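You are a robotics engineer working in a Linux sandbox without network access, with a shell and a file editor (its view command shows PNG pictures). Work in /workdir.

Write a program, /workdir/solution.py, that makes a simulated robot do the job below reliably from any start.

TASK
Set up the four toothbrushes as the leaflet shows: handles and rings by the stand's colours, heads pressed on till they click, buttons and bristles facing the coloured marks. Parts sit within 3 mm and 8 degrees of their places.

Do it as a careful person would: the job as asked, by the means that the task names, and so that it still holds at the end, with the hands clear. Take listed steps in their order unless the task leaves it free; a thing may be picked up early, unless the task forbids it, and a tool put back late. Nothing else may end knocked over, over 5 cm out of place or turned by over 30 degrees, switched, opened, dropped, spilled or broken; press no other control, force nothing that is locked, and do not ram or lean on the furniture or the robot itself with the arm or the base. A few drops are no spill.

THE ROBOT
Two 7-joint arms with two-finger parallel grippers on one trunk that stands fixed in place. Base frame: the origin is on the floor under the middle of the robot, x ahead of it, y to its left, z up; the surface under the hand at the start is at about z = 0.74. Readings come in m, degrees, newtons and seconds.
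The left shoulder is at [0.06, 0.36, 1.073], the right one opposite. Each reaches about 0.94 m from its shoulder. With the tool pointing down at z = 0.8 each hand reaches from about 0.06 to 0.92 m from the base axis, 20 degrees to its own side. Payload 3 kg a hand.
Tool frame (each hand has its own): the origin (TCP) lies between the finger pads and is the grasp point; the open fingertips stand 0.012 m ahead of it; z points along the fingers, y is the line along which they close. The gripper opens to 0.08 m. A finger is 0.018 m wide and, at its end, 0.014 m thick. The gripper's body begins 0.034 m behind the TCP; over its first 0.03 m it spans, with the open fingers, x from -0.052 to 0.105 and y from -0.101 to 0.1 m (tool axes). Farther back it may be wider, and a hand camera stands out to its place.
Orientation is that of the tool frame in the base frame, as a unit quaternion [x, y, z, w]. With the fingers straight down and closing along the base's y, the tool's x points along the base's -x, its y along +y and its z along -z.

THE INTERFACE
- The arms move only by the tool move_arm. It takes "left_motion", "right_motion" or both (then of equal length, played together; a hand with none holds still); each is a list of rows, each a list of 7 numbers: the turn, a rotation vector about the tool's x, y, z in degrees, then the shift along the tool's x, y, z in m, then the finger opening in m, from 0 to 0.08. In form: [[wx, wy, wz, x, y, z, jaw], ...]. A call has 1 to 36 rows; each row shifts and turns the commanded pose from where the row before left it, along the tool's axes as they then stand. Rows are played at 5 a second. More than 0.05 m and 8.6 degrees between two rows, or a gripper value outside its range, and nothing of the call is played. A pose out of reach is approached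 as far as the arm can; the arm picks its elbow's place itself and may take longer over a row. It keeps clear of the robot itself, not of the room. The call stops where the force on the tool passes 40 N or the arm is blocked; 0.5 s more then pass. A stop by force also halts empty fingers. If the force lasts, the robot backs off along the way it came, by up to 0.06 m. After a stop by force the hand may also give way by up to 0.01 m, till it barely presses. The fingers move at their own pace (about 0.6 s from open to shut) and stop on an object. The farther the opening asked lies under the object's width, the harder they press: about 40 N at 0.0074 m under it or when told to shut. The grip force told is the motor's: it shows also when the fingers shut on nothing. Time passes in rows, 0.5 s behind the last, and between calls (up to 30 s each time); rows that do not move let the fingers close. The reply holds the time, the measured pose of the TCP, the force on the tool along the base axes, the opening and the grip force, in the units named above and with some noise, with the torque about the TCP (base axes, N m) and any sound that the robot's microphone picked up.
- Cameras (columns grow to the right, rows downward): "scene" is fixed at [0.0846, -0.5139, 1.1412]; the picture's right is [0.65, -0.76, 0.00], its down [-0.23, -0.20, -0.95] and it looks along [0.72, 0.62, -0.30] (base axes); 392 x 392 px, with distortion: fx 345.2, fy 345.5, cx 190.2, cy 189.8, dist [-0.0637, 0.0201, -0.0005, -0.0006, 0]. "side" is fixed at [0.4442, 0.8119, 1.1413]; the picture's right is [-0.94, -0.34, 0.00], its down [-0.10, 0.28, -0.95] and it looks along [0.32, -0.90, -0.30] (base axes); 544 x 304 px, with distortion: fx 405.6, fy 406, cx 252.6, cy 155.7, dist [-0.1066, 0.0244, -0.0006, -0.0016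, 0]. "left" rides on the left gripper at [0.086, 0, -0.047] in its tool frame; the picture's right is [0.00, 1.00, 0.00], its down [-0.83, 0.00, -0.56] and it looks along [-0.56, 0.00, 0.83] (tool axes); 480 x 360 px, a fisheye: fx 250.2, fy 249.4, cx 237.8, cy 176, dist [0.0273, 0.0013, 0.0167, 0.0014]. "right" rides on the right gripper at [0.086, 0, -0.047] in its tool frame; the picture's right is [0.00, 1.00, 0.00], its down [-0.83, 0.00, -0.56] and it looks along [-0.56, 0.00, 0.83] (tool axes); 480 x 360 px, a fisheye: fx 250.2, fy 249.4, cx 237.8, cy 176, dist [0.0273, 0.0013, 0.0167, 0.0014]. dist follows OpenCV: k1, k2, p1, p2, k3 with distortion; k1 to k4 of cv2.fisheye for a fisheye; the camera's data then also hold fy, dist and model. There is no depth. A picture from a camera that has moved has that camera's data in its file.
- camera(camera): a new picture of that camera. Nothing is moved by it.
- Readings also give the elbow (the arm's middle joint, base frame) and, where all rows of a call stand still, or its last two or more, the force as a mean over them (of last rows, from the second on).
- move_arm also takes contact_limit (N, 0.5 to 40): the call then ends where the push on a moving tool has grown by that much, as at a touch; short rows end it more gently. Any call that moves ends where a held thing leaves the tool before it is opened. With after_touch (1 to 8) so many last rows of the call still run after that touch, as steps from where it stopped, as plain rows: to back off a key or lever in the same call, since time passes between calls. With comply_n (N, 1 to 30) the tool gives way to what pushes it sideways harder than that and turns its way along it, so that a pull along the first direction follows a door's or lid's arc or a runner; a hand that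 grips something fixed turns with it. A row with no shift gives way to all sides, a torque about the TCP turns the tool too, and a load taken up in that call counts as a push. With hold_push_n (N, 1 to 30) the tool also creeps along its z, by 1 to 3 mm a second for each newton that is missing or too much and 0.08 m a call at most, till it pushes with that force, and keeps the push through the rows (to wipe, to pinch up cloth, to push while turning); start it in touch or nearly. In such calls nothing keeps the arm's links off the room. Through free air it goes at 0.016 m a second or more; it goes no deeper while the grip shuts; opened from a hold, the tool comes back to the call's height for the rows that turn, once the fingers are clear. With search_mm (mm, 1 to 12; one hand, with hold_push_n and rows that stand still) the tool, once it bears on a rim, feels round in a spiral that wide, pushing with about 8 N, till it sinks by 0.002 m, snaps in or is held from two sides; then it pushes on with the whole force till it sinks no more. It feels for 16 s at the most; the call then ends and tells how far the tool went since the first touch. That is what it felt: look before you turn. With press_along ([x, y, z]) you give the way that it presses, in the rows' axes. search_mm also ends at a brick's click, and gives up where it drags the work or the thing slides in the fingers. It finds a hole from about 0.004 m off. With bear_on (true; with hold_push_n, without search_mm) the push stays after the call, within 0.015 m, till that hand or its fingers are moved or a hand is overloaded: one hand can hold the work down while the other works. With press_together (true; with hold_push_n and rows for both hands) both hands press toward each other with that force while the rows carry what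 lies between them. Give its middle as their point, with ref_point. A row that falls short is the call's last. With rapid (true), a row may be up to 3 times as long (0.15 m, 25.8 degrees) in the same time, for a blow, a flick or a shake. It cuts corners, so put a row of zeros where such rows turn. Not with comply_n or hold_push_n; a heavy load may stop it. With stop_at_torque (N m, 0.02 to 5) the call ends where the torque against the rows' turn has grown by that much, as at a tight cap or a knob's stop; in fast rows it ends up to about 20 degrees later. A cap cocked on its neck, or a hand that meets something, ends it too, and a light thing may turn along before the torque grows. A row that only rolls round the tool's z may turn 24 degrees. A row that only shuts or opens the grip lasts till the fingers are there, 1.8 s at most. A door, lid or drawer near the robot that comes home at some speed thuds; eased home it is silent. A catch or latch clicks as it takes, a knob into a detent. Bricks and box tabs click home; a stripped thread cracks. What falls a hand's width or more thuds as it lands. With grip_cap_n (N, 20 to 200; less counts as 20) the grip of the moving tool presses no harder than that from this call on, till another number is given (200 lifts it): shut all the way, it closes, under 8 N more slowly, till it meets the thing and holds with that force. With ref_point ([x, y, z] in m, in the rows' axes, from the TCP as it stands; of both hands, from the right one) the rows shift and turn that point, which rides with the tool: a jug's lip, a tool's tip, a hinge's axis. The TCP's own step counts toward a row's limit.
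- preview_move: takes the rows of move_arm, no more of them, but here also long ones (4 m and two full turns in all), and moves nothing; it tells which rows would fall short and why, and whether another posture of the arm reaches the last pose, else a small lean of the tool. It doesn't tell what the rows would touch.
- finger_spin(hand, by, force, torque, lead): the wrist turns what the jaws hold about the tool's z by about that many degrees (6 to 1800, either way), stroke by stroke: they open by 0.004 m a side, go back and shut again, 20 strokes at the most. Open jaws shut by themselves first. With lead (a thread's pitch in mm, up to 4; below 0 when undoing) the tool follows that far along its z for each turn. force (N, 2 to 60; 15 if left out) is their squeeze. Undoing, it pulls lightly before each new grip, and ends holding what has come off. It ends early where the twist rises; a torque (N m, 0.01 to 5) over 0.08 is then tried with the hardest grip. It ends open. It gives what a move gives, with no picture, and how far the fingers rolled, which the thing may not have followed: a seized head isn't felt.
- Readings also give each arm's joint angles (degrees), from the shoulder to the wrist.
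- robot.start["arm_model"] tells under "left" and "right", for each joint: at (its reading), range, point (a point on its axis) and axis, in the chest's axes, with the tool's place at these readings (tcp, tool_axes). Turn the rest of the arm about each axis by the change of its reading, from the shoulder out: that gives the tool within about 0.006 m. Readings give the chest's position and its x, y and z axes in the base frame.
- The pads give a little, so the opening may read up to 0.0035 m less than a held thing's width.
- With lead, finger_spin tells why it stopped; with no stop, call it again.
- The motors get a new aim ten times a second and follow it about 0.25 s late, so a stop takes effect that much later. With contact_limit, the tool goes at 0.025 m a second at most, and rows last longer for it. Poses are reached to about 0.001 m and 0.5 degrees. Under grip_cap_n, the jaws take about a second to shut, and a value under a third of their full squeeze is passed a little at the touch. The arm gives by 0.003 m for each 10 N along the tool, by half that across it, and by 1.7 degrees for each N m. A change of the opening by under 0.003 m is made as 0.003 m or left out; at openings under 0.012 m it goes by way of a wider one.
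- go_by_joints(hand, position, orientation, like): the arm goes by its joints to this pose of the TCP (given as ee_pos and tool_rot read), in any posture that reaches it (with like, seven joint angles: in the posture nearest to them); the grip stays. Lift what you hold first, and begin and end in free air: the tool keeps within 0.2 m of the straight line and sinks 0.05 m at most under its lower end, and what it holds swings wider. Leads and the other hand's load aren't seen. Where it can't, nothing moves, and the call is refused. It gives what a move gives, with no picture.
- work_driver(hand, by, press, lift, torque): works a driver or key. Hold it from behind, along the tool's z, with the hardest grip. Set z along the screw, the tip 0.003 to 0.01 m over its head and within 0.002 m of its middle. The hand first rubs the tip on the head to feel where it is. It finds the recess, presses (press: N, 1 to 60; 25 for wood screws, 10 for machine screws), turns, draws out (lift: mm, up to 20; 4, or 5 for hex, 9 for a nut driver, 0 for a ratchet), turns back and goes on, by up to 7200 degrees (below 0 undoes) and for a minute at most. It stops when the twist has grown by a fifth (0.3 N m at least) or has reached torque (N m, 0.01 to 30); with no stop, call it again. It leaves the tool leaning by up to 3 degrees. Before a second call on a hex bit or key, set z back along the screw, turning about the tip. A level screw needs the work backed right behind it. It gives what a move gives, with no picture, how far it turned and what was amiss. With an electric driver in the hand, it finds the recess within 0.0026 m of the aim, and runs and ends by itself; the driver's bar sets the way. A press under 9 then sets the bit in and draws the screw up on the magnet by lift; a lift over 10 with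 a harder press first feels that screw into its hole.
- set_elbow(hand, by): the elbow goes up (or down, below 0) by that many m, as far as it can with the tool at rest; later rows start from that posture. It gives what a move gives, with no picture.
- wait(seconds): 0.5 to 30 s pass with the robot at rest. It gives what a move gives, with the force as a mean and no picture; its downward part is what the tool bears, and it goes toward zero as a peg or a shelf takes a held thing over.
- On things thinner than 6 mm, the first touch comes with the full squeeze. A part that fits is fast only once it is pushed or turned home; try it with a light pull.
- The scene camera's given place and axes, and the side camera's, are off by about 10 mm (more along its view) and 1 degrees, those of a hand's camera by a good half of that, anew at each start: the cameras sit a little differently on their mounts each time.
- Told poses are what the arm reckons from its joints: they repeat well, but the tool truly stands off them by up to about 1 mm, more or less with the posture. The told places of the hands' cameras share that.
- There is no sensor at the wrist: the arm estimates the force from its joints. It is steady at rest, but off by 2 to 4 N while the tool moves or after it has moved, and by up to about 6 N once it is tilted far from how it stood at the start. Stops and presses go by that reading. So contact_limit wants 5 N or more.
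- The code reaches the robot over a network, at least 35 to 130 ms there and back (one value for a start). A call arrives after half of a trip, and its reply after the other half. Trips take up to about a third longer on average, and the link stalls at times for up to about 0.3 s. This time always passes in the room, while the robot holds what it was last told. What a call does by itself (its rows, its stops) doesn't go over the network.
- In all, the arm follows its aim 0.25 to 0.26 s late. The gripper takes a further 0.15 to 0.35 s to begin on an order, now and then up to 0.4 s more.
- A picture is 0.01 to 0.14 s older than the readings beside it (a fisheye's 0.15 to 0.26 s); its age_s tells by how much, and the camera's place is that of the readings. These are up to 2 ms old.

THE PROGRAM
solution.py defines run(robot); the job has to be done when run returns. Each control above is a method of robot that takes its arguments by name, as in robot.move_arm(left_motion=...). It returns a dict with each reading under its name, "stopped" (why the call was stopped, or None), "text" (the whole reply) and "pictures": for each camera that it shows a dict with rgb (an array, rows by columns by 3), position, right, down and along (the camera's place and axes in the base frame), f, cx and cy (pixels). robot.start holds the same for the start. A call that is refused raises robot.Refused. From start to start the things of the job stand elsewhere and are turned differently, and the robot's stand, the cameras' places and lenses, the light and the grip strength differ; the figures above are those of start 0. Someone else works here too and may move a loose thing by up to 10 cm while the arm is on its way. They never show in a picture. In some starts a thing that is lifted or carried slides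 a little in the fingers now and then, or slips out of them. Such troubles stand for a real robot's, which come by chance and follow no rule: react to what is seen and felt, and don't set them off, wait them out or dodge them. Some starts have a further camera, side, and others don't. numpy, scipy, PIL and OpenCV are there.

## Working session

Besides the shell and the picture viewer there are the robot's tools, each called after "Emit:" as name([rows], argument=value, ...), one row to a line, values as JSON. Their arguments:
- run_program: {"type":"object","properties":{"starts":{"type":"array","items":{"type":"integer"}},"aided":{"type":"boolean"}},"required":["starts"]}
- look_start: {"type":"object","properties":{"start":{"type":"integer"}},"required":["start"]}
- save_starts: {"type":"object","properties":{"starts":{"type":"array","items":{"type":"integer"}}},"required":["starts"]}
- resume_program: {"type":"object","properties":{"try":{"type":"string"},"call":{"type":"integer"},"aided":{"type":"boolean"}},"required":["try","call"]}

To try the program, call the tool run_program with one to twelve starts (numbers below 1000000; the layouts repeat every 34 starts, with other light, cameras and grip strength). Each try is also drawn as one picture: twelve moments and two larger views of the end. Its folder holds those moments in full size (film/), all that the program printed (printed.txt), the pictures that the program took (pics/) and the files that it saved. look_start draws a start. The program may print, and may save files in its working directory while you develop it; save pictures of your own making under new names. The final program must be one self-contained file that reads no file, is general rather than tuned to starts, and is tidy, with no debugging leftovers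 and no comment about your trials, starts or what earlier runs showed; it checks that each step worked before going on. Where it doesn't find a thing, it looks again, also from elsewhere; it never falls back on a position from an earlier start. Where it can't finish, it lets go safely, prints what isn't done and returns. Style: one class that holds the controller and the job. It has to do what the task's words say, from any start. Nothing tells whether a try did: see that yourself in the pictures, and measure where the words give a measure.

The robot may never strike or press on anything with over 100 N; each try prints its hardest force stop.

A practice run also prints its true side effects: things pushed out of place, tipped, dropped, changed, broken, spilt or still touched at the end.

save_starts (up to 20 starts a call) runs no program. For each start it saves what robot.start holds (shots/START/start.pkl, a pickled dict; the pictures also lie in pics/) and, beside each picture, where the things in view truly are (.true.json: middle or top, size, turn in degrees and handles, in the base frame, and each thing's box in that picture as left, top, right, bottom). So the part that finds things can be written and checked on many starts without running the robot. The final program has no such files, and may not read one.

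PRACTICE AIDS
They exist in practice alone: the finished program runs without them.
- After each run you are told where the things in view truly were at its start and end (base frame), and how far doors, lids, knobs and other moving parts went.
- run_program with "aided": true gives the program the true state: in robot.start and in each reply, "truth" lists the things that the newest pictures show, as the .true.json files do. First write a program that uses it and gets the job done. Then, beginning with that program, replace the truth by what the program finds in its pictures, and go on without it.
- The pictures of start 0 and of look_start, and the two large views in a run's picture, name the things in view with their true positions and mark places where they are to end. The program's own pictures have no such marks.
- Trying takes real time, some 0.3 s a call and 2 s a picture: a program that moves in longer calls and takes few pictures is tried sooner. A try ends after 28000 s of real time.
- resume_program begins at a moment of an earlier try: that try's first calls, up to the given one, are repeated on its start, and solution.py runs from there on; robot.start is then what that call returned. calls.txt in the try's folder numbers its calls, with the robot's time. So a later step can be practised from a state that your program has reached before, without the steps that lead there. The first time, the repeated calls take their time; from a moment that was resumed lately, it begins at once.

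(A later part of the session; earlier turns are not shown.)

```bash
cd /workdir && sed -n 1290,1730p solution.py
```

```text
                return None
            facing += np.average(turns, weights=weights)
        return facing

    def search(self, part, views):
        """Locates a part. Unless it stands, closer looks at the likely spots are taken and added to the views."""
        if self.locate(part, views):
            if is_upright(part):
                return
            part.near, part.foot = part.foot + part.axes[:, 2] * KINDS[part.kind].length / 2, None
        spots = [] if part.near is None else [np.r_[part.near[:2], TABLE + 0.03]]
        visited = []
        for spot in spots + self.spots(part, views, True) + self.spots(part, views, False):
            if all(np.linalg.norm((spot - other)[:2]) > 0.06 for other in visited):
                visited.append(spot)
                views += self.look_closely(spot, ROUND_VIEWS if part.kind == "handle" else SLANT_VIEWS + CLOSE_VIEWS, 3)
                if self.locate(part, views):
                    return

    def play_of(self, part, foot, axes):
        """The ways in which a resting part may be a little off a pose."""
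        spin = 5 * (part.kind != "ring")
        if axes[2, 2] > 0.9:
            return freedoms((.002, .002, .001 * covers(self.stand, foot)), (0, 0, spin))
        return np.r_[freedoms((.003, .003, .001), (0, 0, 4)), freedoms(turn=(1.5, 1.5, 2 * spin), axes=axes)]

    def calibrate(self, hand, views):
        """Finds how a hand's camera sits on its mount, from views of the stand; adds to the views."""
        for stances, least in zip(STAND_VIEWS, (0.7, 0.55)):
            views += self.look_at(hand, self.stand.top, stances)
            sightings = []
            for sight in self.sights(views):
                fit_from = partial(fit_model, [sight], stand_edges)
                fit = fit_from(self.stand.top, self.stand.axes, freedoms((.007, .007, .007), (1, 1, 1)))
                fit = fit and fit_from(fit.origin, fit.axes, freedoms((.002, .002, .01), (3, 3, 1)))
                if fit and fit.support > least and fit.extent > 80:
                    sightings.append((sight[0], fit))
            if len(sightings) >= 4:
                top, axes, misfit = fit_mount(self.mount[hand], sightings, self.stand.top, self.stand.axes)
                if misfit < 40 * len(sightings):
                    self.stand.top, self.stand.axes = top * [1, 1, 0] + self.stand.top * UP, axes
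                    self.calibrated.add(hand)
                    return

    def find_furniture(self, views):
        """Updates the places of the stand, the board and the leaflet."""
        sights = self.sights(views)
        stands = [fit_stand(sights, guess, 0.003) for guess in (self.stand, find_stand(sights)) if guess]
        self.stand = max(filter(None, stands), key=lambda stand: stand.support, default=self.stand)
        self.board = find_board(sights) or self.board
        self.leaflet = find_leaflet(sights) or self.leaflet
        self.reaches.clear()

    def missing(self, *kinds):
        return [part for part in self.wanted(*kinds) if part.foot is None]

    def take_stock(self, views, last_chance):
        """Finds all things in the views; a hand goes down for the small parts once it knows where the handles are."""
        self.find_furniture(views)
        if any(map(self.is_seated, self.parts)):
            views += self.look_closely(self.stand.top + 0.13 * UP, FRONT_VIEWS)
        for part in sorted(self.wanted("handle"), key=lambda part: part.foot is None):
            self.search(part, views)
        if last_chance or not self.missing("handle"):
            if self.board and not all(map(self.is_seated, self.parts)):
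                views += self.look_closely(self.board.top + 0.03 * UP, CLOSE_VIEWS)
            for part in sorted(self.wanted("ring", "head"), key=lambda part: part.foot is None):
                self.search(part, views)
            self.share_heads()

    def share_heads(self):
        """Gives each loose head the handle that lies on its side of the row."""
        loose = [part for part in self.parts
                 if part.kind == "head" and part.foot is not None and not self.is_seated(part)]
        colours = sorted((part.colour for part in loose), key=self.stand.colours.index)
        for part, colour in zip(sorted(loose, key=lambda part: part.foot @ self.stand.axes[:, 1]), colours):
            part.colour = colour

    def survey(self):
        """Looks the table over, from more places if need be, until everything on it is found."""
        views = {hand: [] for hand in HANDS}
        for hand in HANDS:
            p = self.pose(hand)[0]
            if p[2] < 1.06:
                self.slide(hand, np.r_[p[:2], 1.08])
            self.set_jaw(hand, 0.08)
        for stances in OVERVIEWS:
            for hand in HANDS:
                side = self.arms[hand].side
                views[hand] += self.tour(hand, [(np.array([x, side * y, z]), tool_axes(side * azimuth, tilt))
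                                                for x, y, z, azimuth, tilt in stances])
                if hand not in self.calibrated:
                    self.stand = find_stand(self.sights(views[hand])) or self.stand
                    if self.stand:
                        self.calibrate(hand, views[hand])
            if len(self.calibrated) == 2:
                self.take_stock(views["left"] + views["right"], stances is OVERVIEWS[-1])
                if not self.missing(*KINDS):
                    return
        if len(self.calibrated) < 2:
            raise Trouble("the stand does not show well")

    def check_bystanders(self, view):
        """Makes sure that the loose handles in a picture stand where they stood, since the ways lead past them."""
        for part in self.wanted("handle"):
            if part.foot is not None and is_upright(part) and not self.is_seated(part):
                fit = self.fit_part(part, [view], part.foot, part.axes, freedoms((.002, .002, 0)))
                if fit is not NO_FIT and fit.support < 0.3:
                    raise Trouble(f"the {label(part)} is not where it was")

    def examine(self, part, view):
        """Measures a resting part again, if the view shows its place."""
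        freedom, leeway = 1.4 * self.play_of(part, part.foot, part.axes), 0.012
        if is_upright(part):
            freedom, leeway = freedoms((.003, .003, 0), (0, 0, 7 * (part.kind == "head"))), 0.006
        fit = self.fit_part(part, [view], part.foot, part.axes, freedom)
        if fit is NO_FIT:
            return
        middle = KINDS[part.kind].length / 2 * UP
        if fit.support < 0.35 or np.linalg.norm(fit.foot - part.foot + (fit.axes - part.axes) @ middle) > leeway:
            raise Trouble(f"the {label(part)} is not where it was")
        part.foot, part.axes = fit.foot, fit.axes

    def examine_hold(self):
        """Measures how the held part sits in the fingers; gives the picture."""
        self.check_hold()
        held, view = self.held, self.look(self.held.hand)
        part, across = held.part, view.R[:, 1]
        part.foot, part.axes = view.p + view.R @ held.foot, view.R @ held.axes
        own = np.c_[np.cross(across, part.axes[:, 2]), across, part.axes[:, 2]]
        freedom = freedoms((.0004, .0004, .0015), (.7, 2, 4 * (part.kind == "head")), own)
        fits = [self.fit_part(part, [view], part.foot, part.axes, doubt * freedom, view.p) for doubt in (1, 2.5, 5)]
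        fit = fits[np.argmax([fit.support - 0.03 * i for i, fit in enumerate(fits)])]
        if fit.support:
            fit = self.fit_part(part, [view], fit.foot, fit.axes, freedom, view.p)
        if fit.support < 0.35:
            raise Unseen(f"the {label(part)} does not show between the fingers")
        part.foot, part.axes = fit.foot, fit.axes
        held.foot, held.axes = (fit.foot - view.p) @ view.R, view.R.T @ fit.axes
        return view

    def examine_seat(self, part, view):
        """Measures the well or the handle that takes a part."""
        if part.kind == "handle":
            stand = fit_stand(self.sights([view]), self.stand, 0.002)
            if stand is None:
                raise Trouble("the stand is not where it was")
            self.stand = stand
            return
        hosts = [other for other in self.brush(part) if other is not part]
        foot, doubt = self.handle(part.colour).foot, 0.002
        for host in reversed(hosts):
            lift = KINDS[host.kind].seat * UP
            fit = self.fit_part(host, [view], foot + lift, host.axes, freedoms((doubt, doubt, 0)))
            if fit.support < 0.3:
                raise Trouble(f"the {label(host)} is not where it was")
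            foot, doubt = fit.foot - lift, 0.0006
        for host in hosts:
            host.foot = np.r_[foot[:2], host.foot[2]]

    def inspect(self):
        """Measures the parts in the stand from the front."""
        views = self.look_closely(self.stand.top + 0.13 * UP, FRONT_VIEWS)
        for part in list(filter(self.is_seated, self.wanted(*KINDS))):
            foot = part.foot
            if not self.locate(part, views):
                part.foot = foot
                raise Trouble(f"the {label(part)} does not show in its place")

    # ------------------------------------------------------------------ handling

    def hover(self, hand, p, R, rise):
        """Goes above and behind a pose, from where the camera looks down at it; gives the rise."""
        behind = -(R @ CAMERA_PLACE) * [1, 1, 0] * (R[2, 0] > 0.1)
        for extra, back in sorted(product(np.arange(0, .2, .02), (1, .5, 0)),
                                  key=lambda option: option[0] + 0.08 * (1 - option[1])):
            above = p + (rise + extra) * UP
            q, reached = self.inverse(hand, np.linspace(above + back * behind, above, 5), R)
            if reached.all() and self.clearance(hand, q).min() > 0.009:
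                self.travel(hand, above + back * behind, R)
                return rise + extra
        raise NoWay("there is no room above a place")

    def descend(self, hand, p, R, entry, beyond=0.0):
        """Lowers the tool to a pose, steering until it is `entry` above it; gives the height that remains."""
        for height in (entry + 0.008, entry + 0.003, entry + 0.0015, -beyond):
            if self.slide(hand, p + height * UP, R, step=0.005 if height > entry else 0.003, contact_limit=7):
                break
        return self.pose(hand)[0][2] - p[2]

    def top_of(self, part):
        """The height of the highest point at a part's place."""
        parts = [part, *self.brush(part)] if self.is_seated(part) else [part]
        return max(part_balls(one.kind, one.foot, one.axes)[:, 2:].sum(1).max() for one in parts)

    def pick(self, move):
        """Takes a part and lifts it off its place, or only a little if it is just to be turned there."""
        part, hand, R = move.part, move.hand, move.R
        grasp = partial(self.grasp_point, part, move.height, move.offset, R)
        self.set_jaw(hand, move.opening)
        rise = self.hover(hand, grasp(), R, max(self.top_of(part) + 0.03 - grasp()[2], 0.05))
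        for _ in range(2):
            view = self.look(hand)
            self.examine(part, view)
            if not part.setbacks:
                self.check_bystanders(view)
            self.glide(hand, grasp() + rise * UP, R)
        if self.descend(hand, grasp(), R, 0.003) > 0.003:
            raise Trouble(f"something is in the way to the {label(part)}")
        self.examine(part, self.look(hand))
        if np.linalg.norm((grasp() - self.pose(hand)[0])[:2]) > 0.0005:
            self.slide(hand, np.r_[grasp()[:2], self.pose(hand)[0][2]], R, contact_limit=7)
        self.set_jaw(hand, 0.0)
        if not 0.5 < self.now[hand + "_width"] / KINDS[part.kind].width < 2.2:
            self.set_jaw(hand, move.opening)
            raise Trouble(f"the fingers have missed the {label(part)}")
        p, R = self.pose(hand)
        self.held = self.hold_of(move, p, R)
        for rider in self.riders(part):
            rider.foot = None
        if part is self.stranded:
            self.stranded = None
        if not (move.goal and move.goal.in_place):
            self.glide(hand, p + (KINDS[part.kind].depth + 0.01) * UP, step=0.006)
        elif part.kind != "head":
            self.glide(hand, p + 0.003 * UP)
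        self.examine_hold()

    def check_hold(self):
        held = self.held
        if self.now[held.hand + "_width"] < 0.003 or "left the tool" in self.now["text"]:
            held.part.near, held.part.foot, self.held = self.pose(held.hand)[0], None, None
            self.set_jaw(held.hand, held.opening)
            raise Trouble(f"the {label(held.part)} has slipped out of the fingers")

    def tool_for(self, goal):
        """The tool's pose at which the held part is let go at a goal; a ring drops the last bit onto its seat."""
        part, R = self.held.part, goal.axes @ self.held.axes.T
        foot = self.seat(part) if goal.is_seat else goal.foot
        p = foot - R @ self.held.foot
        if goal.is_seat and part.kind == "ring":
            p[2] = max(p[2] + 0.0025, foot[2] + 0.001 + tip_drop(R))
        return p, R

    def align(self, goal):
        """Turns the held part to a goal where it is, and lowers it there."""
        hand, (p, R) = self.held.hand, self.tool_for(goal)
        self.slide(hand, np.r_[p[:2], self.pose(hand)[0][2]], R)
        self.check_hold()
        self.slide(hand, p - 0.001 * UP, R, step=0.002, contact_limit=7)

    def put(self, goal):
        """Brings the held part upright to a goal and lets it go there."""
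        part, hand = self.held.part, self.held.hand
        if goal.in_place:
            self.align(goal)
        elif goal.is_seat:
            self.insert(goal)
        elif not self.lower(goal):
            raise Trouble(f"something is under the {label(part)}")
        self.check_hold()
        if goal.is_seat and part.kind == "head":
            self.press()
        p, R = self.pose(hand)
        part.foot = self.seat(part) if goal.is_seat else np.r_[(p + R @ self.held.foot)[:2], goal.foot[2]]
        part.axes = goal.axes
        self.release(self.top_of(part) + 0.035)
        self.examine(part, self.look(hand))

    def lower(self, goal):
        """Lowers the held part onto a free spot; tells whether it got there."""
        hand = self.held.hand
        rise = self.hover(hand, *self.tool_for(goal), 0.03)
        for _ in range(2):
            p, R = self.tool_for(goal)
            self.glide(hand, p + rise * UP, R)
            with suppress(Unseen):
                self.examine_hold()
        return self.descend(hand, *self.tool_for(goal), 0.0, 0.003) < 0.007

    def insert(self, goal):
        """Lowers the held part into its well or onto its handle, looking anew whenever it meets the rim."""
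        part, hand, shape = self.held.part, self.held.hand, KINDS[self.held.part.kind]
        for offset in TRIAL_OFFSETS:
            rise = self.hover(hand, *self.tool_for(goal), shape.depth + 0.02)
            self.examine_seat(part, self.examine_hold())
            p, R = self.tool_for(goal)
            self.glide(hand, p + rise * UP, R)
            self.examine_hold()
            p, R = self.tool_for(goal)
            self.glide(hand, p + offset + rise * UP, R)
            left = self.descend(hand, p + offset, R, shape.mouth, 0.001)
            self.check_hold()
            if part.kind == "head" and left > shape.inside:
                self.push(12)
                left = self.pose(hand)[0][2] - p[2]
            if left < shape.inside:
                self.examine_hold()
                if np.linalg.norm((part.foot - self.seat(part))[:2]) < 0.005:
                    if part.kind == "head" and self.askew(part) > 3:
                        self.align(goal)
                    return
            self.slide(hand, p + rise * UP, R, step=0.01)
        raise Trouble(f"the {label(part)} does not go in")

    def push(self, force):
        hand = self.held.hand
        down = -UP @ self.pose(hand)[1]
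        self.play(hand, [[0, 0, 0, 0, 0, 0, 0]] * 10, hold_push_n=force, press_along=down.tolist())

    def press(self):
        """Presses the held head down, harder each time, until it clicks."""
        part, hand = self.held.part, self.held.hand
        for force in (14, 20, 25, 30):
            if not part.clicked:
                self.push(force)
        for _ in range(4):
            if not part.clicked and 20 < self.now[hand + "_force"][2] < 36:
                self.slide(hand, self.pose(hand)[0] - 0.001 * UP)
        for _ in range(4):
            push = self.now[hand + "_force"][2]
            if push > 5:
                self.slide(hand, self.pose(hand)[0] + 0.0003 * (push - 2) * UP)

    def release(self, height):
        held, self.held = self.held, None
        self.set_jaw(held.hand, held.opening)
        p = self.pose(held.hand)[0]
        self.glide(held.hand, np.r_[p[:2], max(height, p[2] + 0.02)], step=0.012)

    def set_down(self):
        """Frees the hand of its part: in its seat if it is there, else on a free spot, else on what lies below."""
        self.check_hold()
        held, part, hand = self.held, self.held.part, self.held.hand
        p, R = self.pose(hand)
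        part.foot, part.axes = p + R @ held.foot, R @ held.axes
        for goal in [] if self.is_seated(part) else self.ways_down(held):
            with suppress(NoWay):
                self.lower(goal)
                break
        else:
            self.slide(hand, np.r_[self.pose(hand)[0][:2], TABLE], step=0.005, contact_limit=7)
        self.check_hold()
        p, R = self.pose(hand)
        part.foot, part.axes = p + R @ held.foot, R @ held.axes
        self.release(self.top_of(part) + 0.035)

    # ------------------------------------------------------------------ the job

    def askew(self, part):
        return abs(wrap(heading(part.axes[:, 0]) - heading(self.stand.axes[:, 0])))

    def is_done(self, part):
        if not self.is_seated(part):
            return False
        if part.kind == "head":
            return part.clicked and self.askew(part) < 6.5
        if any(other.kind == "head" for other in self.brush(part)):
            return True
        return self.askew(part) < 3.5 if part.kind == "handle" else part.foot[2] - self.seat(part)[2] < 0.0025

    def wanted(self, *kinds):
        """The parts of these kinds that have not been given up."""
        return [part for part in self.parts if part.kind in kinds and part.setbacks < MOST_SETBACKS]

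    def next_move(self):
        """The next move of the first step that is not finished, once the steps before it have been inspected."""
        hopeless = {part.colour for part in self.parts if part.setbacks >= MOST_SETBACKS}
        if self.stranded and self.stranded.foot is not None and self.stranded.colour not in hopeless:
            move = self.rescue(self.stranded) or self.clearing(self.stranded)
            if move:
                return move
        self.stranded = None
        for kind in KINDS:
            waiting = [part for part in self.wanted(kind) if part.colour not in hopeless and not self.is_done(part)]
            if not waiting and kind not in self.inspected:
                self.inspect()
                self.inspected.add(kind)
                return self.next_move()
            if waiting:
                self.inspected.discard(kind)
                move = next(filter(None, self.options([part for part in waiting if part.foot is not None])), None)
                if move:
                    return move
                self.concern = waiting[0]
                self.concern.setbacks += 2
                raise Trouble(f"the {label(self.concern)} is not to be seen or not to be reached")
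        return None

    def options(self, parts):
        """Moves that get on with these parts, in the order of preference; None stands for one that cannot be made."""
        loose = [part for part in parts if not self.is_seated(part)]
        yield from map(self.rescue, [part for part in loose if not is_upright(part)])
        yield self.plan(list(filter(is_upright, parts)))
        yield from map(self.rescue, filter(is_upright, loose))
        yield from map(self.clearing, loose)

    def work(self):
        """Makes move after move; after any trouble it frees the hand and looks everything over."""
        unsure, troubles = True, 0
        for _ in range(MOST_MOVES):
            try:
                if self.held:
                    self.set_down()
                self.concern = None
                if unsure:
                    self.survey()
                move = self.next_move()
                if move is None:
                    return
                self.concern, unsure = move.part, move.goal is None or bool(self.riders(move.part))
                move.part.setbacks += move.goal is None
                self.pick(move)
                if move.goal:
                    self.put(move.goal)
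            except self.mishaps as trouble:
                print(f"Looking again: {trouble}.")
                unsure, troubles = True, troubles + 1
                if self.concern:
                    self.concern.setbacks += 1
                if troubles == MOST_TROUBLES:
                    return

    def run(self):
        self.work()
        with suppress(*self.mishaps):
            if self.held:
                self.set_down()
        for hand in HANDS:
            with suppress(*self.mishaps):
                self.park(hand)
        undone = [label(part) for part in self.parts if not self.is_done(part)]
        print("Not done: " + ", ".join(undone) + "." if undone else "All four toothbrushes are set up.")


def run(robot):
    ToothbrushJob(robot).run()
```

Emit:
run_program(starts=[1000,1001,1002,1003,1004,1005,1006,1007,1008,1009,1010,1011])

```text
start 1000: the program ran to its end; ended at 754 s after 622 calls; force stops 0; side effects: none; picture: runs/032_start1000/film.png
truly, at the start (base frame, m): blue toothbrush handle middle [0.622, 0.193, 0.828], turned -53.0 degrees; blue marker ring middle [0.689, -0.266, 0.768], turned -78.0 degrees; green toothbrush handle middle [0.924, 0.309, 0.828], turned -87.0 degrees; green marker ring middle [0.668, -0.168, 0.768], turned -78.0 degrees; pink toothbrush handle middle [0.759, 0.334, 0.828], turned -63.0 degrees; pink marker ring middle [0.699, -0.315, 0.768], turned -78.0 degrees; orange toothbrush handle middle [0.824, 0.317, 0.828], turned -71.0 degrees; orange marker ring middle [0.678, -0.217, 0.768], turned -78.0 degrees; brush head middle [0.721, -0.156, 0.79], turned -98.0 degrees; brush head middle [0.731, -0.206, 0.79], turned -63.0 degrees; brush head middle [0.742, -0.254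, 0.79], turned -78.0 degrees; brush head middle [0.753, -0.304, 0.79], turned -48.0 degrees; brush head board middle [0.711, -0.236, 0.754], turned -78.0 degrees; toothbrush charging stand middle [0.828, 0.05, 0.755], turned -90.0 degrees
truly, at the end (base frame, m): blue toothbrush handle middle [0.836, 0.137, 0.835], turned -92.0 degrees; blue marker ring middle [0.835, 0.136, 0.9], turned -73.0 degrees; green toothbrush handle middle [0.836, 0.078, 0.835], turned -89.0 degrees; green marker ring middle [0.837, 0.078, 0.9], turned -64.0 degrees; pink toothbrush handle middle [0.837, 0.021, 0.835], turned -89.0 degrees; pink marker ring middle [0.836, 0.021, 0.9], turned -93.0 degrees; orange toothbrush handle middle [0.836, -0.037, 0.835], turned -90.0 degrees; orange marker ring middle [0.836, -0.038, 0.9], turned -63.0 degrees; brush head middle [0.834, 0.137, 0.94], turned -90.0 degrees; brush head middle [0.835, 0.078, 0.94], turned -90.0 degrees; brush head middle [0.835, 0.021, 0.94], turned -90.0 degrees; brush head middle [0.834, -0.037, 0.94], turned -90.0 degrees
All four toothbrushes are set up.

start 1001: the program ran to its end; ended at 820 s after 646 calls; force stops 0; side effects: none; picture: runs/032_start1001/film.png
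truly, at the start (base frame, m): blue toothbrush handle middle [0.673, 0.185, 0.828], turned -34.0 degrees; blue marker ring middle [0.747, -0.309, 0.768], turned -70.0 degrees; green toothbrush handle middle [0.801, 0.397, 0.828], turned -150.0 degrees; green marker ring middle [0.713, -0.215, 0.768], turned -70.0 degrees; pink toothbrush handle middle [0.736, 0.425, 0.828], turned -118.0 degrees; pink marker ring middle [0.765, -0.356, 0.768], turned -70.0 degrees; orange toothbrush handle middle [0.915, 0.26, 0.828], turned -110.0 degrees; orange marker ring middle [0.73, -0.262, 0.768], turned -70.0 degrees; brush head middle [0.764, -0.196, 0.79], turned -90.0 degrees; brush head middle [0.781, -0.244, 0.79], turned -55.0 degrees; brush head middle [0.798, -0.291, 0.79], turned -70.0 degrees; brush head middle [0.816, -0.338, 0.79], turned -40.0 degrees; toothbrush charging stand middle [0.778, 0.05, 0.755], turned -90.0 degrees; brush head board middle [0.765, -0.276, 0.754], turned -70.0 degrees
truly, at the end (base frame, m): blue toothbrush handle middle [0.786, 0.137, 0.835], turned -94.0 degrees; blue marker ring middle [0.785, 0.137, 0.9], turned -82.0 degrees; green toothbrush handle middle [0.787, 0.079, 0.835], turned -90.0 degrees; green marker ring middle [0.787, 0.079, 0.9], turned -47.0 degrees; pink toothbrush handle middle [0.787, 0.021, 0.835], turned -89.0 degrees; pink marker ring middle [0.786, 0.021, 0.9], turned -74.0 degrees; orange toothbrush handle middle [0.786, -0.038, 0.835], turned -91.0 degrees; orange marker ring middle [0.786, -0.038, 0.9], turned -71.0 degrees; brush head middle [0.784, 0.137, 0.94], turned -88.0 degrees; brush head middle [0.785, 0.078, 0.941], turned -90.0 degrees; brush head middle [0.785, 0.021, 0.94], turned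 -88.0 degrees; brush head middle [0.784, -0.038, 0.94], turned -90.0 degrees
All four toothbrushes are set up.

start 1002: the program ran to its end; ended at 723 s after 587 calls; force stops 0; side effects: none; picture: runs/032_start1002/film.png
truly, at the start (base frame, m): blue toothbrush handle middle [0.643, 0.286, 0.828], turned -93.0 degrees; blue marker ring middle [0.718, -0.296, 0.768], turned -109.0 degrees; green toothbrush handle middle [0.894, 0.33, 0.828], turned -161.0 degrees; green marker ring middle [0.752, -0.202, 0.768], turned -109.0 degrees; pink toothbrush handle middle [0.732, 0.411, 0.828], turned -47.0 degrees; pink marker ring middle [0.702, -0.343, 0.768], turned -109.0 degrees; orange toothbrush handle middle [0.652, 0.211, 0.828], turned -133.0 degrees; orange marker ring middle [0.735, -0.249, 0.768], turned -109.0 degrees; brush head middle [0.803, -0.219, 0.79], turned -129.0 degrees; brush head middle [0.786, -0.267, 0.79], turned -94.0 degrees; brush head middle [0.77, -0.314, 0.79], turned -109.0 degrees; brush head middle [0.753, -0.362, 0.79], turned -79.0 degrees; brush head board middle [0.753, -0.282, 0.754], turned -109.0 degrees; toothbrush charging stand middle [0.778, 0.05, 0.755], turned -90.0 degrees
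truly, at the end (base frame, m): blue toothbrush handle middle [0.786, 0.137, 0.835], turned -91.0 degrees; blue marker ring middle [0.786, 0.137, 0.9], turned -83.0 degrees; green toothbrush handle middle [0.786, 0.078, 0.835], turned -91.0 degrees; green marker ring middle [0.786, 0.078, 0.9], turned -96.0 degrees; pink toothbrush handle middle [0.787, 0.021, 0.835], turned -90.0 degrees; pink marker ring middle [0.787, 0.021, 0.9], turned -87.0 degrees; orange toothbrush handle middle [0.786, -0.037, 0.835], turned -89.0 degrees; orange marker ring middle [0.786, -0.037, 0.9], turned -74.0 degrees; brush head middle [0.784, 0.137, 0.94], turned -91.0 degrees; brush head middle [0.784, 0.078, 0.94], turned -91.0 degrees; brush head middle [0.784, 0.021, 0.941], turned -91.0 degrees; brush head middle [0.784, -0.037, 0.94], turned -91.0 degrees
All four toothbrushes are set up.

start 1003: the program ran to its end; ended at 718 s after 566 calls; force stops 0; side effects: none; picture: runs/032_start1003/film.png
truly, at the start (base frame, m): blue toothbrush handle middle [0.601, 0.064, 0.828], turned -68.0 degrees; blue marker ring middle [0.759, -0.353, 0.768], turned -72.0 degrees; green toothbrush handle middle [0.891, 0.258, 0.828], turned -105.0 degrees; green marker ring middle [0.727, -0.258, 0.768], turned -72.0 degrees; pink toothbrush handle middle [0.61, 0.27, 0.828], turned -49.0 degrees; pink marker ring middle [0.775, -0.4, 0.768], turned -72.0 degrees; orange toothbrush handle middle [0.713, 0.219, 0.828], turned -110.0 degrees; orange marker ring middle [0.743, -0.305, 0.768], turned -72.0 degrees; brush head middle [0.779, -0.24, 0.79], turned -92.0 degrees; brush head middle [0.795, -0.289, 0.79], turned -57.0 degrees; brush head middle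 [0.81, -0.336, 0.79], turned -72.0 degrees; brush head middle [0.827, -0.384, 0.79], turned -42.0 degrees; brush head board middle [0.778, -0.32, 0.754], turned -72.0 degrees
truly, at the end (base frame, m): blue toothbrush handle middle [0.786, 0.036, 0.835], turned -91.0 degrees; blue marker ring middle [0.786, 0.036, 0.9], turned -70.0 degrees; green toothbrush handle middle [0.786, -0.021, 0.835], turned -90.0 degrees; green marker ring middle [0.786, -0.021, 0.9], turned -82.0 degrees; pink toothbrush handle middle [0.787, -0.079, 0.835], turned -91.0 degrees; pink marker ring middle [0.787, -0.079, 0.9], turned -68.0 degrees; orange toothbrush handle middle [0.787, -0.137, 0.835], turned -91.0 degrees; orange marker ring middle [0.786, -0.137, 0.9], turned -72.0 degrees; brush head middle [0.784, 0.036, 0.942], turned -91.0 degrees; brush head middle [0.784, -0.021, 0.94], turned -92.0 degrees; brush head middle [0.785, -0.079, 0.94], turned -90.0 degrees; brush head middle [0.785, -0.137, 0.94], turned -91.0 degrees
All four toothbrushes are set up.

start 1004: the program ran to its end; ended at 705 s after 559 calls; force stops 0; side effects: none; picture: runs/032_start1004/film.png
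truly, at the start (base frame, m): blue toothbrush handle middle [0.717, 0.282, 0.828], turned -56.0 degrees; blue marker ring middle [0.695, -0.25, 0.768], turned -79.0 degrees; green toothbrush handle middle [0.837, 0.35, 0.828], turned -120.0 degrees; green marker ring middle [0.675, -0.152, 0.768], turned -79.0 degrees; pink toothbrush handle middle [0.734, 0.392, 0.828], turned -74.0 degrees; pink marker ring middle [0.705, -0.299, 0.768], turned -79.0 degrees; orange toothbrush handle middle [0.689, 0.176, 0.828], turned -137.0 degrees; orange marker ring middle [0.685, -0.201, 0.768], turned -79.0 degrees; brush head middle [0.728, -0.141, 0.79], turned -99.0 degrees; brush head middle [0.738, -0.191, 0.79], turned -64.0 degrees; brush head middle [0.748, -0.239, 0.79], turned -79.0 degrees; brush head middle [0.758, -0.289, 0.79], turned -49.0 degrees; brush head board middle [0.717, -0.22, 0.754], turned -79.0 degrees; toothbrush charging stand middle [0.778, 0.05, 0.755], turned -90.0 degrees
truly, at the end (base frame, m): blue toothbrush handle middle [0.787, 0.136, 0.835], turned -90.0 degrees; blue marker ring middle [0.786, 0.136, 0.9], turned -97.0 degrees; green toothbrush handle middle [0.786, 0.079, 0.835], turned -93.0 degrees; green marker ring middle [0.786, 0.079, 0.9], turned -63.0 degrees; pink toothbrush handle middle [0.785, 0.021, 0.835], turned -91.0 degrees; pink marker ring middle [0.785, 0.022, 0.9], turned -92.0 degrees; orange toothbrush handle middle [0.787, -0.037, 0.835], turned -89.0 degrees; orange marker ring middle [0.787, -0.037, 0.9], turned -41.0 degrees; brush head middle [0.785, 0.136, 0.94], turned -90.0 degrees; brush head middle [0.784, 0.079, 0.94], turned -90.0 degrees; brush head middle [0.784, 0.022, 0.94], turned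 -91.0 degrees; brush head middle [0.785, -0.037, 0.94], turned -90.0 degrees
All four toothbrushes are set up.

start 1005: the program ran to its end; ended at 763 s after 586 calls; force stops 0; side effects: none; picture: runs/032_start1005/film.png
truly, at the start (base frame, m): blue toothbrush handle middle [0.637, 0.277, 0.828], turned -45.0 degrees; blue marker ring middle [0.68, -0.326, 0.768], turned -63.0 degrees; green toothbrush handle middle [0.869, 0.272, 0.828], turned -147.0 degrees; green marker ring middle [0.635, -0.236, 0.768], turned -63.0 degrees; pink toothbrush handle middle [0.705, 0.28, 0.828], turned -62.0 degrees; pink marker ring middle [0.702, -0.371, 0.768], turned -63.0 degrees; orange toothbrush handle middle [0.669, 0.2, 0.828], turned -122.0 degrees; orange marker ring middle [0.657, -0.281, 0.768], turned -63.0 degrees; brush head middle [0.683, -0.212, 0.79], turned -83.0 degrees; brush head middle [0.706, -0.257, 0.79], turned -48.0 degrees; brush head middle [0.728, -0.302, 0.79], turned -63.0 degrees; brush head middle [0.751, -0.347, 0.79], turned -33.0 degrees; brush head board middle [0.694, -0.291, 0.754], turned -63.0 degrees; toothbrush charging stand middle [0.778, 0.05, 0.755], turned -90.0 degrees
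truly, at the end (base frame, m): blue toothbrush handle middle [0.786, 0.137, 0.835], turned -90.0 degrees; blue marker ring middle [0.786, 0.137, 0.9], turned -73.0 degrees; green toothbrush handle middle [0.787, 0.079, 0.835], turned -92.0 degrees; green marker ring middle [0.787, 0.079, 0.9], turned -44.0 degrees; pink toothbrush handle middle [0.787, 0.021, 0.835], turned -91.0 degrees; pink marker ring middle [0.787, 0.021, 0.9], turned -73.0 degrees; orange toothbrush handle middle [0.786, -0.037, 0.835], turned -88.0 degrees; orange marker ring middle [0.786, -0.036, 0.9], turned -59.0 degrees; brush head middle [0.785, 0.137, 0.94], turned -89.0 degrees; brush head middle [0.785, 0.079, 0.94], turned -90.0 degrees; brush head middle [0.785, 0.021, 0.94], turned -89.0 degrees; brush head middle [0.785, -0.037, 0.94], turned -90.0 degrees
All four toothbrushes are set up.

start 1006: the program ran to its end; ended at 722 s after 562 calls; force stops 0; side effects: none; picture: runs/032_start1006/film.png
truly, at the start (base frame, m): blue toothbrush handle middle [0.682, 0.242, 0.828], turned -78.0 degrees; blue marker ring middle [0.702, -0.255, 0.768], turned -91.0 degrees; green toothbrush handle middle [0.82, 0.343, 0.828], turned -96.0 degrees; green marker ring middle [0.704, -0.155, 0.768], turned -91.0 degrees; pink toothbrush handle middle [0.717, 0.353, 0.828], turned -107.0 degrees; pink marker ring middle [0.701, -0.305, 0.768], turned -91.0 degrees; orange toothbrush handle middle [0.724, 0.296, 0.828], turned -96.0 degrees; orange marker ring middle [0.703, -0.205, 0.768], turned -91.0 degrees; brush head middle [0.759, -0.156, 0.79], turned -111.0 degrees; brush head middle [0.757, -0.207, 0.79], turned -76.0 degrees; brush head middle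 [0.756, -0.256, 0.79], turned -91.0 degrees; brush head middle [0.756, -0.307, 0.79], turned -61.0 degrees; brush head board middle [0.731, -0.231, 0.754], turned -91.0 degrees; toothbrush charging stand middle [0.778, 0.05, 0.755], turned -90.0 degrees
truly, at the end (base frame, m): blue toothbrush handle middle [0.786, 0.136, 0.835], turned -91.0 degrees; blue marker ring middle [0.786, 0.136, 0.9], turned -105.0 degrees; green toothbrush handle middle [0.787, 0.08, 0.835], turned -90.0 degrees; green marker ring middle [0.787, 0.079, 0.9], turned -60.0 degrees; pink toothbrush handle middle [0.786, 0.022, 0.835], turned -90.0 degrees; pink marker ring middle [0.787, 0.022, 0.9], turned -89.0 degrees; orange toothbrush handle middle [0.785, -0.037, 0.835], turned -88.0 degrees; orange marker ring middle [0.786, -0.037, 0.9], turned -62.0 degrees; brush head middle [0.784, 0.136, 0.94], turned -92.0 degrees; brush head middle [0.785, 0.08, 0.94], turned -90.0 degrees; brush head middle [0.784, 0.022, 0.94], turned -92.0 degrees; brush head middle [0.784, -0.037, 0.94], turned -90.0 degrees
All four toothbrushes are set up.

start 1007: the program ran to its end; ended at 912 s after 703 calls; force stops 0; side effects: none; picture: runs/032_start1007/film.png
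truly, at the start (base frame, m): blue toothbrush handle middle [0.659, 0.291, 0.828], turned -26.0 degrees; blue marker ring middle [0.682, -0.251, 0.768], turned -102.0 degrees; green toothbrush handle middle [0.932, 0.411, 0.828], turned -120.0 degrees; green marker ring middle [0.702, -0.153, 0.768], turned -102.0 degrees; pink toothbrush handle middle [0.843, 0.464, 0.828], turned -101.0 degrees; pink marker ring middle [0.672, -0.3, 0.768], turned -102.0 degrees; orange toothbrush handle middle [0.771, 0.346, 0.828], turned -79.0 degrees; orange marker ring middle [0.692, -0.202, 0.768], turned -102.0 degrees; brush head middle [0.755, -0.164, 0.79], turned -122.0 degrees; brush head middle [0.745, -0.214, 0.79], turned -87.0 degrees; brush head middle [0.735, -0.262, 0.79], turned -102.0 degrees; brush head middle [0.725, -0.312, 0.79], turned -72.0 degrees; brush head board middle [0.714, -0.233, 0.754], turned -102.0 degrees
truly, at the end (base frame, m): blue toothbrush handle middle [0.837, 0.187, 0.835], turned -87.0 degrees; blue marker ring middle [0.837, 0.187, 0.9], turned -85.0 degrees; green toothbrush handle middle [0.837, 0.129, 0.835], turned -88.0 degrees; green marker ring middle [0.837, 0.129, 0.9], turned -96.0 degrees; pink toothbrush handle middle [0.836, 0.071, 0.835], turned -90.0 degrees; pink marker ring middle [0.836, 0.071, 0.9], turned -112.0 degrees; orange toothbrush handle middle [0.837, 0.013, 0.835], turned -89.0 degrees; orange marker ring middle [0.836, 0.013, 0.9], turned -59.0 degrees; brush head middle [0.835, 0.187, 0.94], turned -90.0 degrees; brush head middle [0.835, 0.129, 0.94], turned -90.0 degrees; brush head middle [0.834, 0.071, 0.94], turned -90.0 degrees; brush head middle [0.835, 0.013, 0.94], turned -91.0 degrees
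All four toothbrushes are set up.

start 1008: the program ran to its end; ended at 714 s after 567 calls; force stops 0; side effects: none; picture: runs/032_start1008/film.png
truly, at the start (base frame, m): blue toothbrush handle middle [0.8, 0.3, 0.828], turned -89.0 degrees; blue marker ring middle [0.723, -0.287, 0.768], turned -113.0 degrees; green toothbrush handle middle [0.961, 0.233, 0.828], turned -116.0 degrees; green marker ring middle [0.762, -0.195, 0.768], turned -113.0 degrees; pink toothbrush handle middle [0.674, 0.344, 0.828], turned -73.0 degrees; pink marker ring middle [0.704, -0.333, 0.768], turned -113.0 degrees; orange toothbrush handle middle [0.755, 0.22, 0.828], turned -124.0 degrees; orange marker ring middle [0.742, -0.241, 0.768], turned -113.0 degrees; brush head middle [0.812, -0.216, 0.79], turned -133.0 degrees; brush head middle [0.792, -0.263, 0.79], turned -98.0 degrees; brush head middle [0.773, -0.309, 0.79], turned -113.0 degrees; brush head middle [0.753, -0.355, 0.79], turned -83.0 degrees; brush head board middle [0.759, -0.275, 0.754], turned -113.0 degrees; toothbrush charging stand middle [0.828, 0.0, 0.755], turned -90.0 degrees
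truly, at the end (base frame, m): blue toothbrush handle middle [0.836, 0.088, 0.835], turned -91.0 degrees; blue marker ring middle [0.837, 0.088, 0.9], turned -72.0 degrees; green toothbrush handle middle [0.836, 0.03, 0.835], turned -91.0 degrees; green marker ring middle [0.836, 0.03, 0.9], turned -92.0 degrees; pink toothbrush handle middle [0.837, -0.029, 0.835], turned -90.0 degrees; pink marker ring middle [0.836, -0.029, 0.9], turned -120.0 degrees; orange toothbrush handle middle [0.836, -0.086, 0.835], turned -86.0 degrees; orange marker ring middle [0.836, -0.086, 0.9], turned -89.0 degrees; brush head middle [0.834, 0.088, 0.94], turned -90.0 degrees; brush head middle [0.834, 0.03, 0.94], turned -92.0 degrees; brush head middle [0.835, -0.029, 0.94], turned -89.0 degrees; brush head middle [0.834, -0.086, 0.94], turned -91.0 degrees
All four toothbrushes are set up.

start 1009: the program ran to its end; ended at 1346 s after 882 calls; force stops 0; side effects: none; picture: runs/032_start1009/film.png
truly, at the start (base frame, m): blue toothbrush handle middle [0.67, 0.149, 0.828], turned -31.0 degrees; blue marker ring middle [0.682, -0.225, 0.768], turned -90.0 degrees; green toothbrush handle middle [0.79, 0.364, 0.828], turned -137.0 degrees; green marker ring middle [0.681, -0.125, 0.768], turned -90.0 degrees; pink toothbrush handle middle [0.721, 0.331, 0.828], turned -116.0 degrees; pink marker ring middle [0.682, -0.275, 0.768], turned -90.0 degrees; orange toothbrush handle middle [0.752, 0.223, 0.828], turned -135.0 degrees; orange marker ring middle [0.682, -0.175, 0.768], turned -90.0 degrees; brush head middle [0.736, -0.124, 0.79], turned -110.0 degrees; brush head middle [0.736, -0.175, 0.79], turned -75.0 degrees; brush head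 middle [0.736, -0.225, 0.79], turned -90.0 degrees; brush head middle [0.737, -0.275, 0.79], turned -60.0 degrees; brush head board middle [0.71, -0.2, 0.754], turned -90.0 degrees; toothbrush charging stand middle [0.828, 0.05, 0.755], turned -90.0 degrees
truly, at the end (base frame, m): blue toothbrush handle middle [0.836, 0.136, 0.835], turned -90.0 degrees; blue marker ring middle [0.836, 0.136, 0.9], turned -92.0 degrees; green toothbrush handle middle [0.837, 0.079, 0.835], turned -92.0 degrees; green marker ring middle [0.837, 0.078, 0.9], turned -64.0 degrees; pink toothbrush handle middle [0.836, 0.021, 0.835], turned -90.0 degrees; pink marker ring middle [0.836, 0.02, 0.9], turned -110.0 degrees; orange toothbrush handle middle [0.837, -0.038, 0.835], turned -90.0 degrees; orange marker ring middle [0.836, -0.038, 0.9], turned -45.0 degrees; brush head middle [0.834, 0.136, 0.94], turned -90.0 degrees; brush head middle [0.835, 0.079, 0.94], turned -90.0 degrees; brush head middle [0.834, 0.02, 0.94], turned -90.0 degrees; brush head middle [0.835, -0.038, 0.94], turned -90.0 degrees
Looking again: the blue handle is not where it was.
Looking again: the blue handle has slipped out of the fingers.
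All four toothbrushes are set up.

start 1010: the program ran to its end; ended at 745 s after 566 calls; force stops 0; side effects: none; picture: runs/032_start1010/film.png
truly, at the start (base frame, m): blue toothbrush handle middle [0.668, 0.373, 0.828], turned -51.0 degrees; blue marker ring middle [0.707, -0.12, 0.768], turned -103.0 degrees; green toothbrush handle middle [0.864, 0.519, 0.828], turned -160.0 degrees; green marker ring middle [0.729, -0.023, 0.768], turned -103.0 degrees; pink toothbrush handle middle [0.699, 0.516, 0.828], turned -102.0 degrees; pink marker ring middle [0.696, -0.169, 0.768], turned -103.0 degrees; orange toothbrush handle middle [0.914, 0.384, 0.828], turned -95.0 degrees; orange marker ring middle [0.718, -0.071, 0.768], turned -103.0 degrees; brush head middle [0.782, -0.034, 0.79], turned -123.0 degrees; brush head middle [0.771, -0.084, 0.79], turned -88.0 degrees; brush head middle [0.76, -0.132, 0.79], turned -103.0 degrees; brush head middle [0.749, -0.182, 0.79], turned -73.0 degrees
truly, at the end (base frame, m): blue toothbrush handle middle [0.836, 0.238, 0.835], turned -90.0 degrees; blue marker ring middle [0.836, 0.238, 0.9], turned -89.0 degrees; green toothbrush handle middle [0.837, 0.179, 0.835], turned -92.0 degrees; green marker ring middle [0.837, 0.179, 0.9], turned -81.0 degrees; pink toothbrush handle middle [0.835, 0.121, 0.835], turned -88.0 degrees; pink marker ring middle [0.835, 0.121, 0.9], turned -84.0 degrees; orange toothbrush handle middle [0.837, 0.063, 0.835], turned -88.0 degrees; orange marker ring middle [0.836, 0.063, 0.9], turned -86.0 degrees; brush head middle [0.835, 0.238, 0.94], turned -91.0 degrees; brush head middle [0.835, 0.179, 0.94], turned -91.0 degrees; brush head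 middle [0.834, 0.121, 0.94], turned -91.0 degrees; brush head middle [0.835, 0.063, 0.94], turned -90.0 degrees
All four toothbrushes are set up.

start 1011: the program ran to its end; ended at 821 s after 605 calls; force stops 0; side effects: none; picture: runs/032_start1011/film.png
truly, at the start (base frame, m): blue toothbrush handle middle [0.699, 0.152, 0.828], turned -59.0 degrees; blue marker ring middle [0.65, -0.312, 0.768], turned -63.0 degrees; green toothbrush handle middle [0.891, 0.365, 0.828], turned -115.0 degrees; green marker ring middle [0.605, -0.223, 0.768], turned -63.0 degrees; pink toothbrush handle middle [0.647, 0.262, 0.828], turned -102.0 degrees; pink marker ring middle [0.672, -0.357, 0.768], turned -63.0 degrees; orange toothbrush handle middle [0.703, 0.255, 0.828], turned -79.0 degrees; orange marker ring middle [0.627, -0.268, 0.768], turned -63.0 degrees; brush head middle [0.653, -0.198, 0.79], turned -83.0 degrees; brush head middle [0.676, -0.244, 0.79], turned -48.0 degrees; brush head middle [0.698, -0.288, 0.79], turned -63.0 degrees; brush head middle [0.721, -0.333, 0.79], turned -33.0 degrees; brush head board middle [0.663, -0.277, 0.754], turned -63.0 degrees; toothbrush charging stand middle [0.778, 0.05, 0.755], turned -90.0 degrees
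truly, at the end (base frame, m): blue toothbrush handle middle [0.787, 0.136, 0.835], turned -91.0 degrees; blue marker ring middle [0.787, 0.136, 0.9], turned -86.0 degrees; green toothbrush handle middle [0.787, 0.079, 0.835], turned -89.0 degrees; green marker ring middle [0.787, 0.079, 0.9], turned -50.0 degrees; pink toothbrush handle middle [0.786, 0.021, 0.835], turned -87.0 degrees; pink marker ring middle [0.787, 0.021, 0.9], turned -66.0 degrees; orange toothbrush handle middle [0.786, -0.037, 0.835], turned -89.0 degrees; orange marker ring middle [0.786, -0.037, 0.9], turned -52.0 degrees; brush head middle [0.785, 0.136, 0.94], turned -88.0 degrees; brush head middle [0.785, 0.079, 0.94], turned -89.0 degrees; brush head middle [0.785, 0.021, 0.94], turned -89.0 degrees; brush head middle [0.784, -0.037, 0.94], turned -90.0 degrees
Looking again: the green ring does not show in its place.
All four toothbrushes are set up.
```

```bash
cd /workdir && ls runs/032_start1003 runs/032_start1003/film; cat runs/032_start1003/printed.txt; grep -n -i "snap\|click" runs/032_start1003/calls.txt | head; sed -n 1,5p runs/032_start1003/calls.txt; grep -n "hold_push" runs/032_start1003/calls.txt | head -30
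```

```text
runs/032_start1003:
calls.txt
film
film.png
pics
printed.txt
solution.py

runs/032_start1003/film:
00_0s.png
01_29s.png
02_68s.png
03_106s.png
04_144s.png
05_181s.png
06_236s.png
07_294s.png
08_365s.png
09_452s.png
10_590s.png
11_718s.png
All four toothbrushes are set up.
1 1.3 s move_arm
2 2.0 s move_arm
3 3.4 s move_arm
4 4.1 s move_arm
5 9.1 s go_by_joints
```

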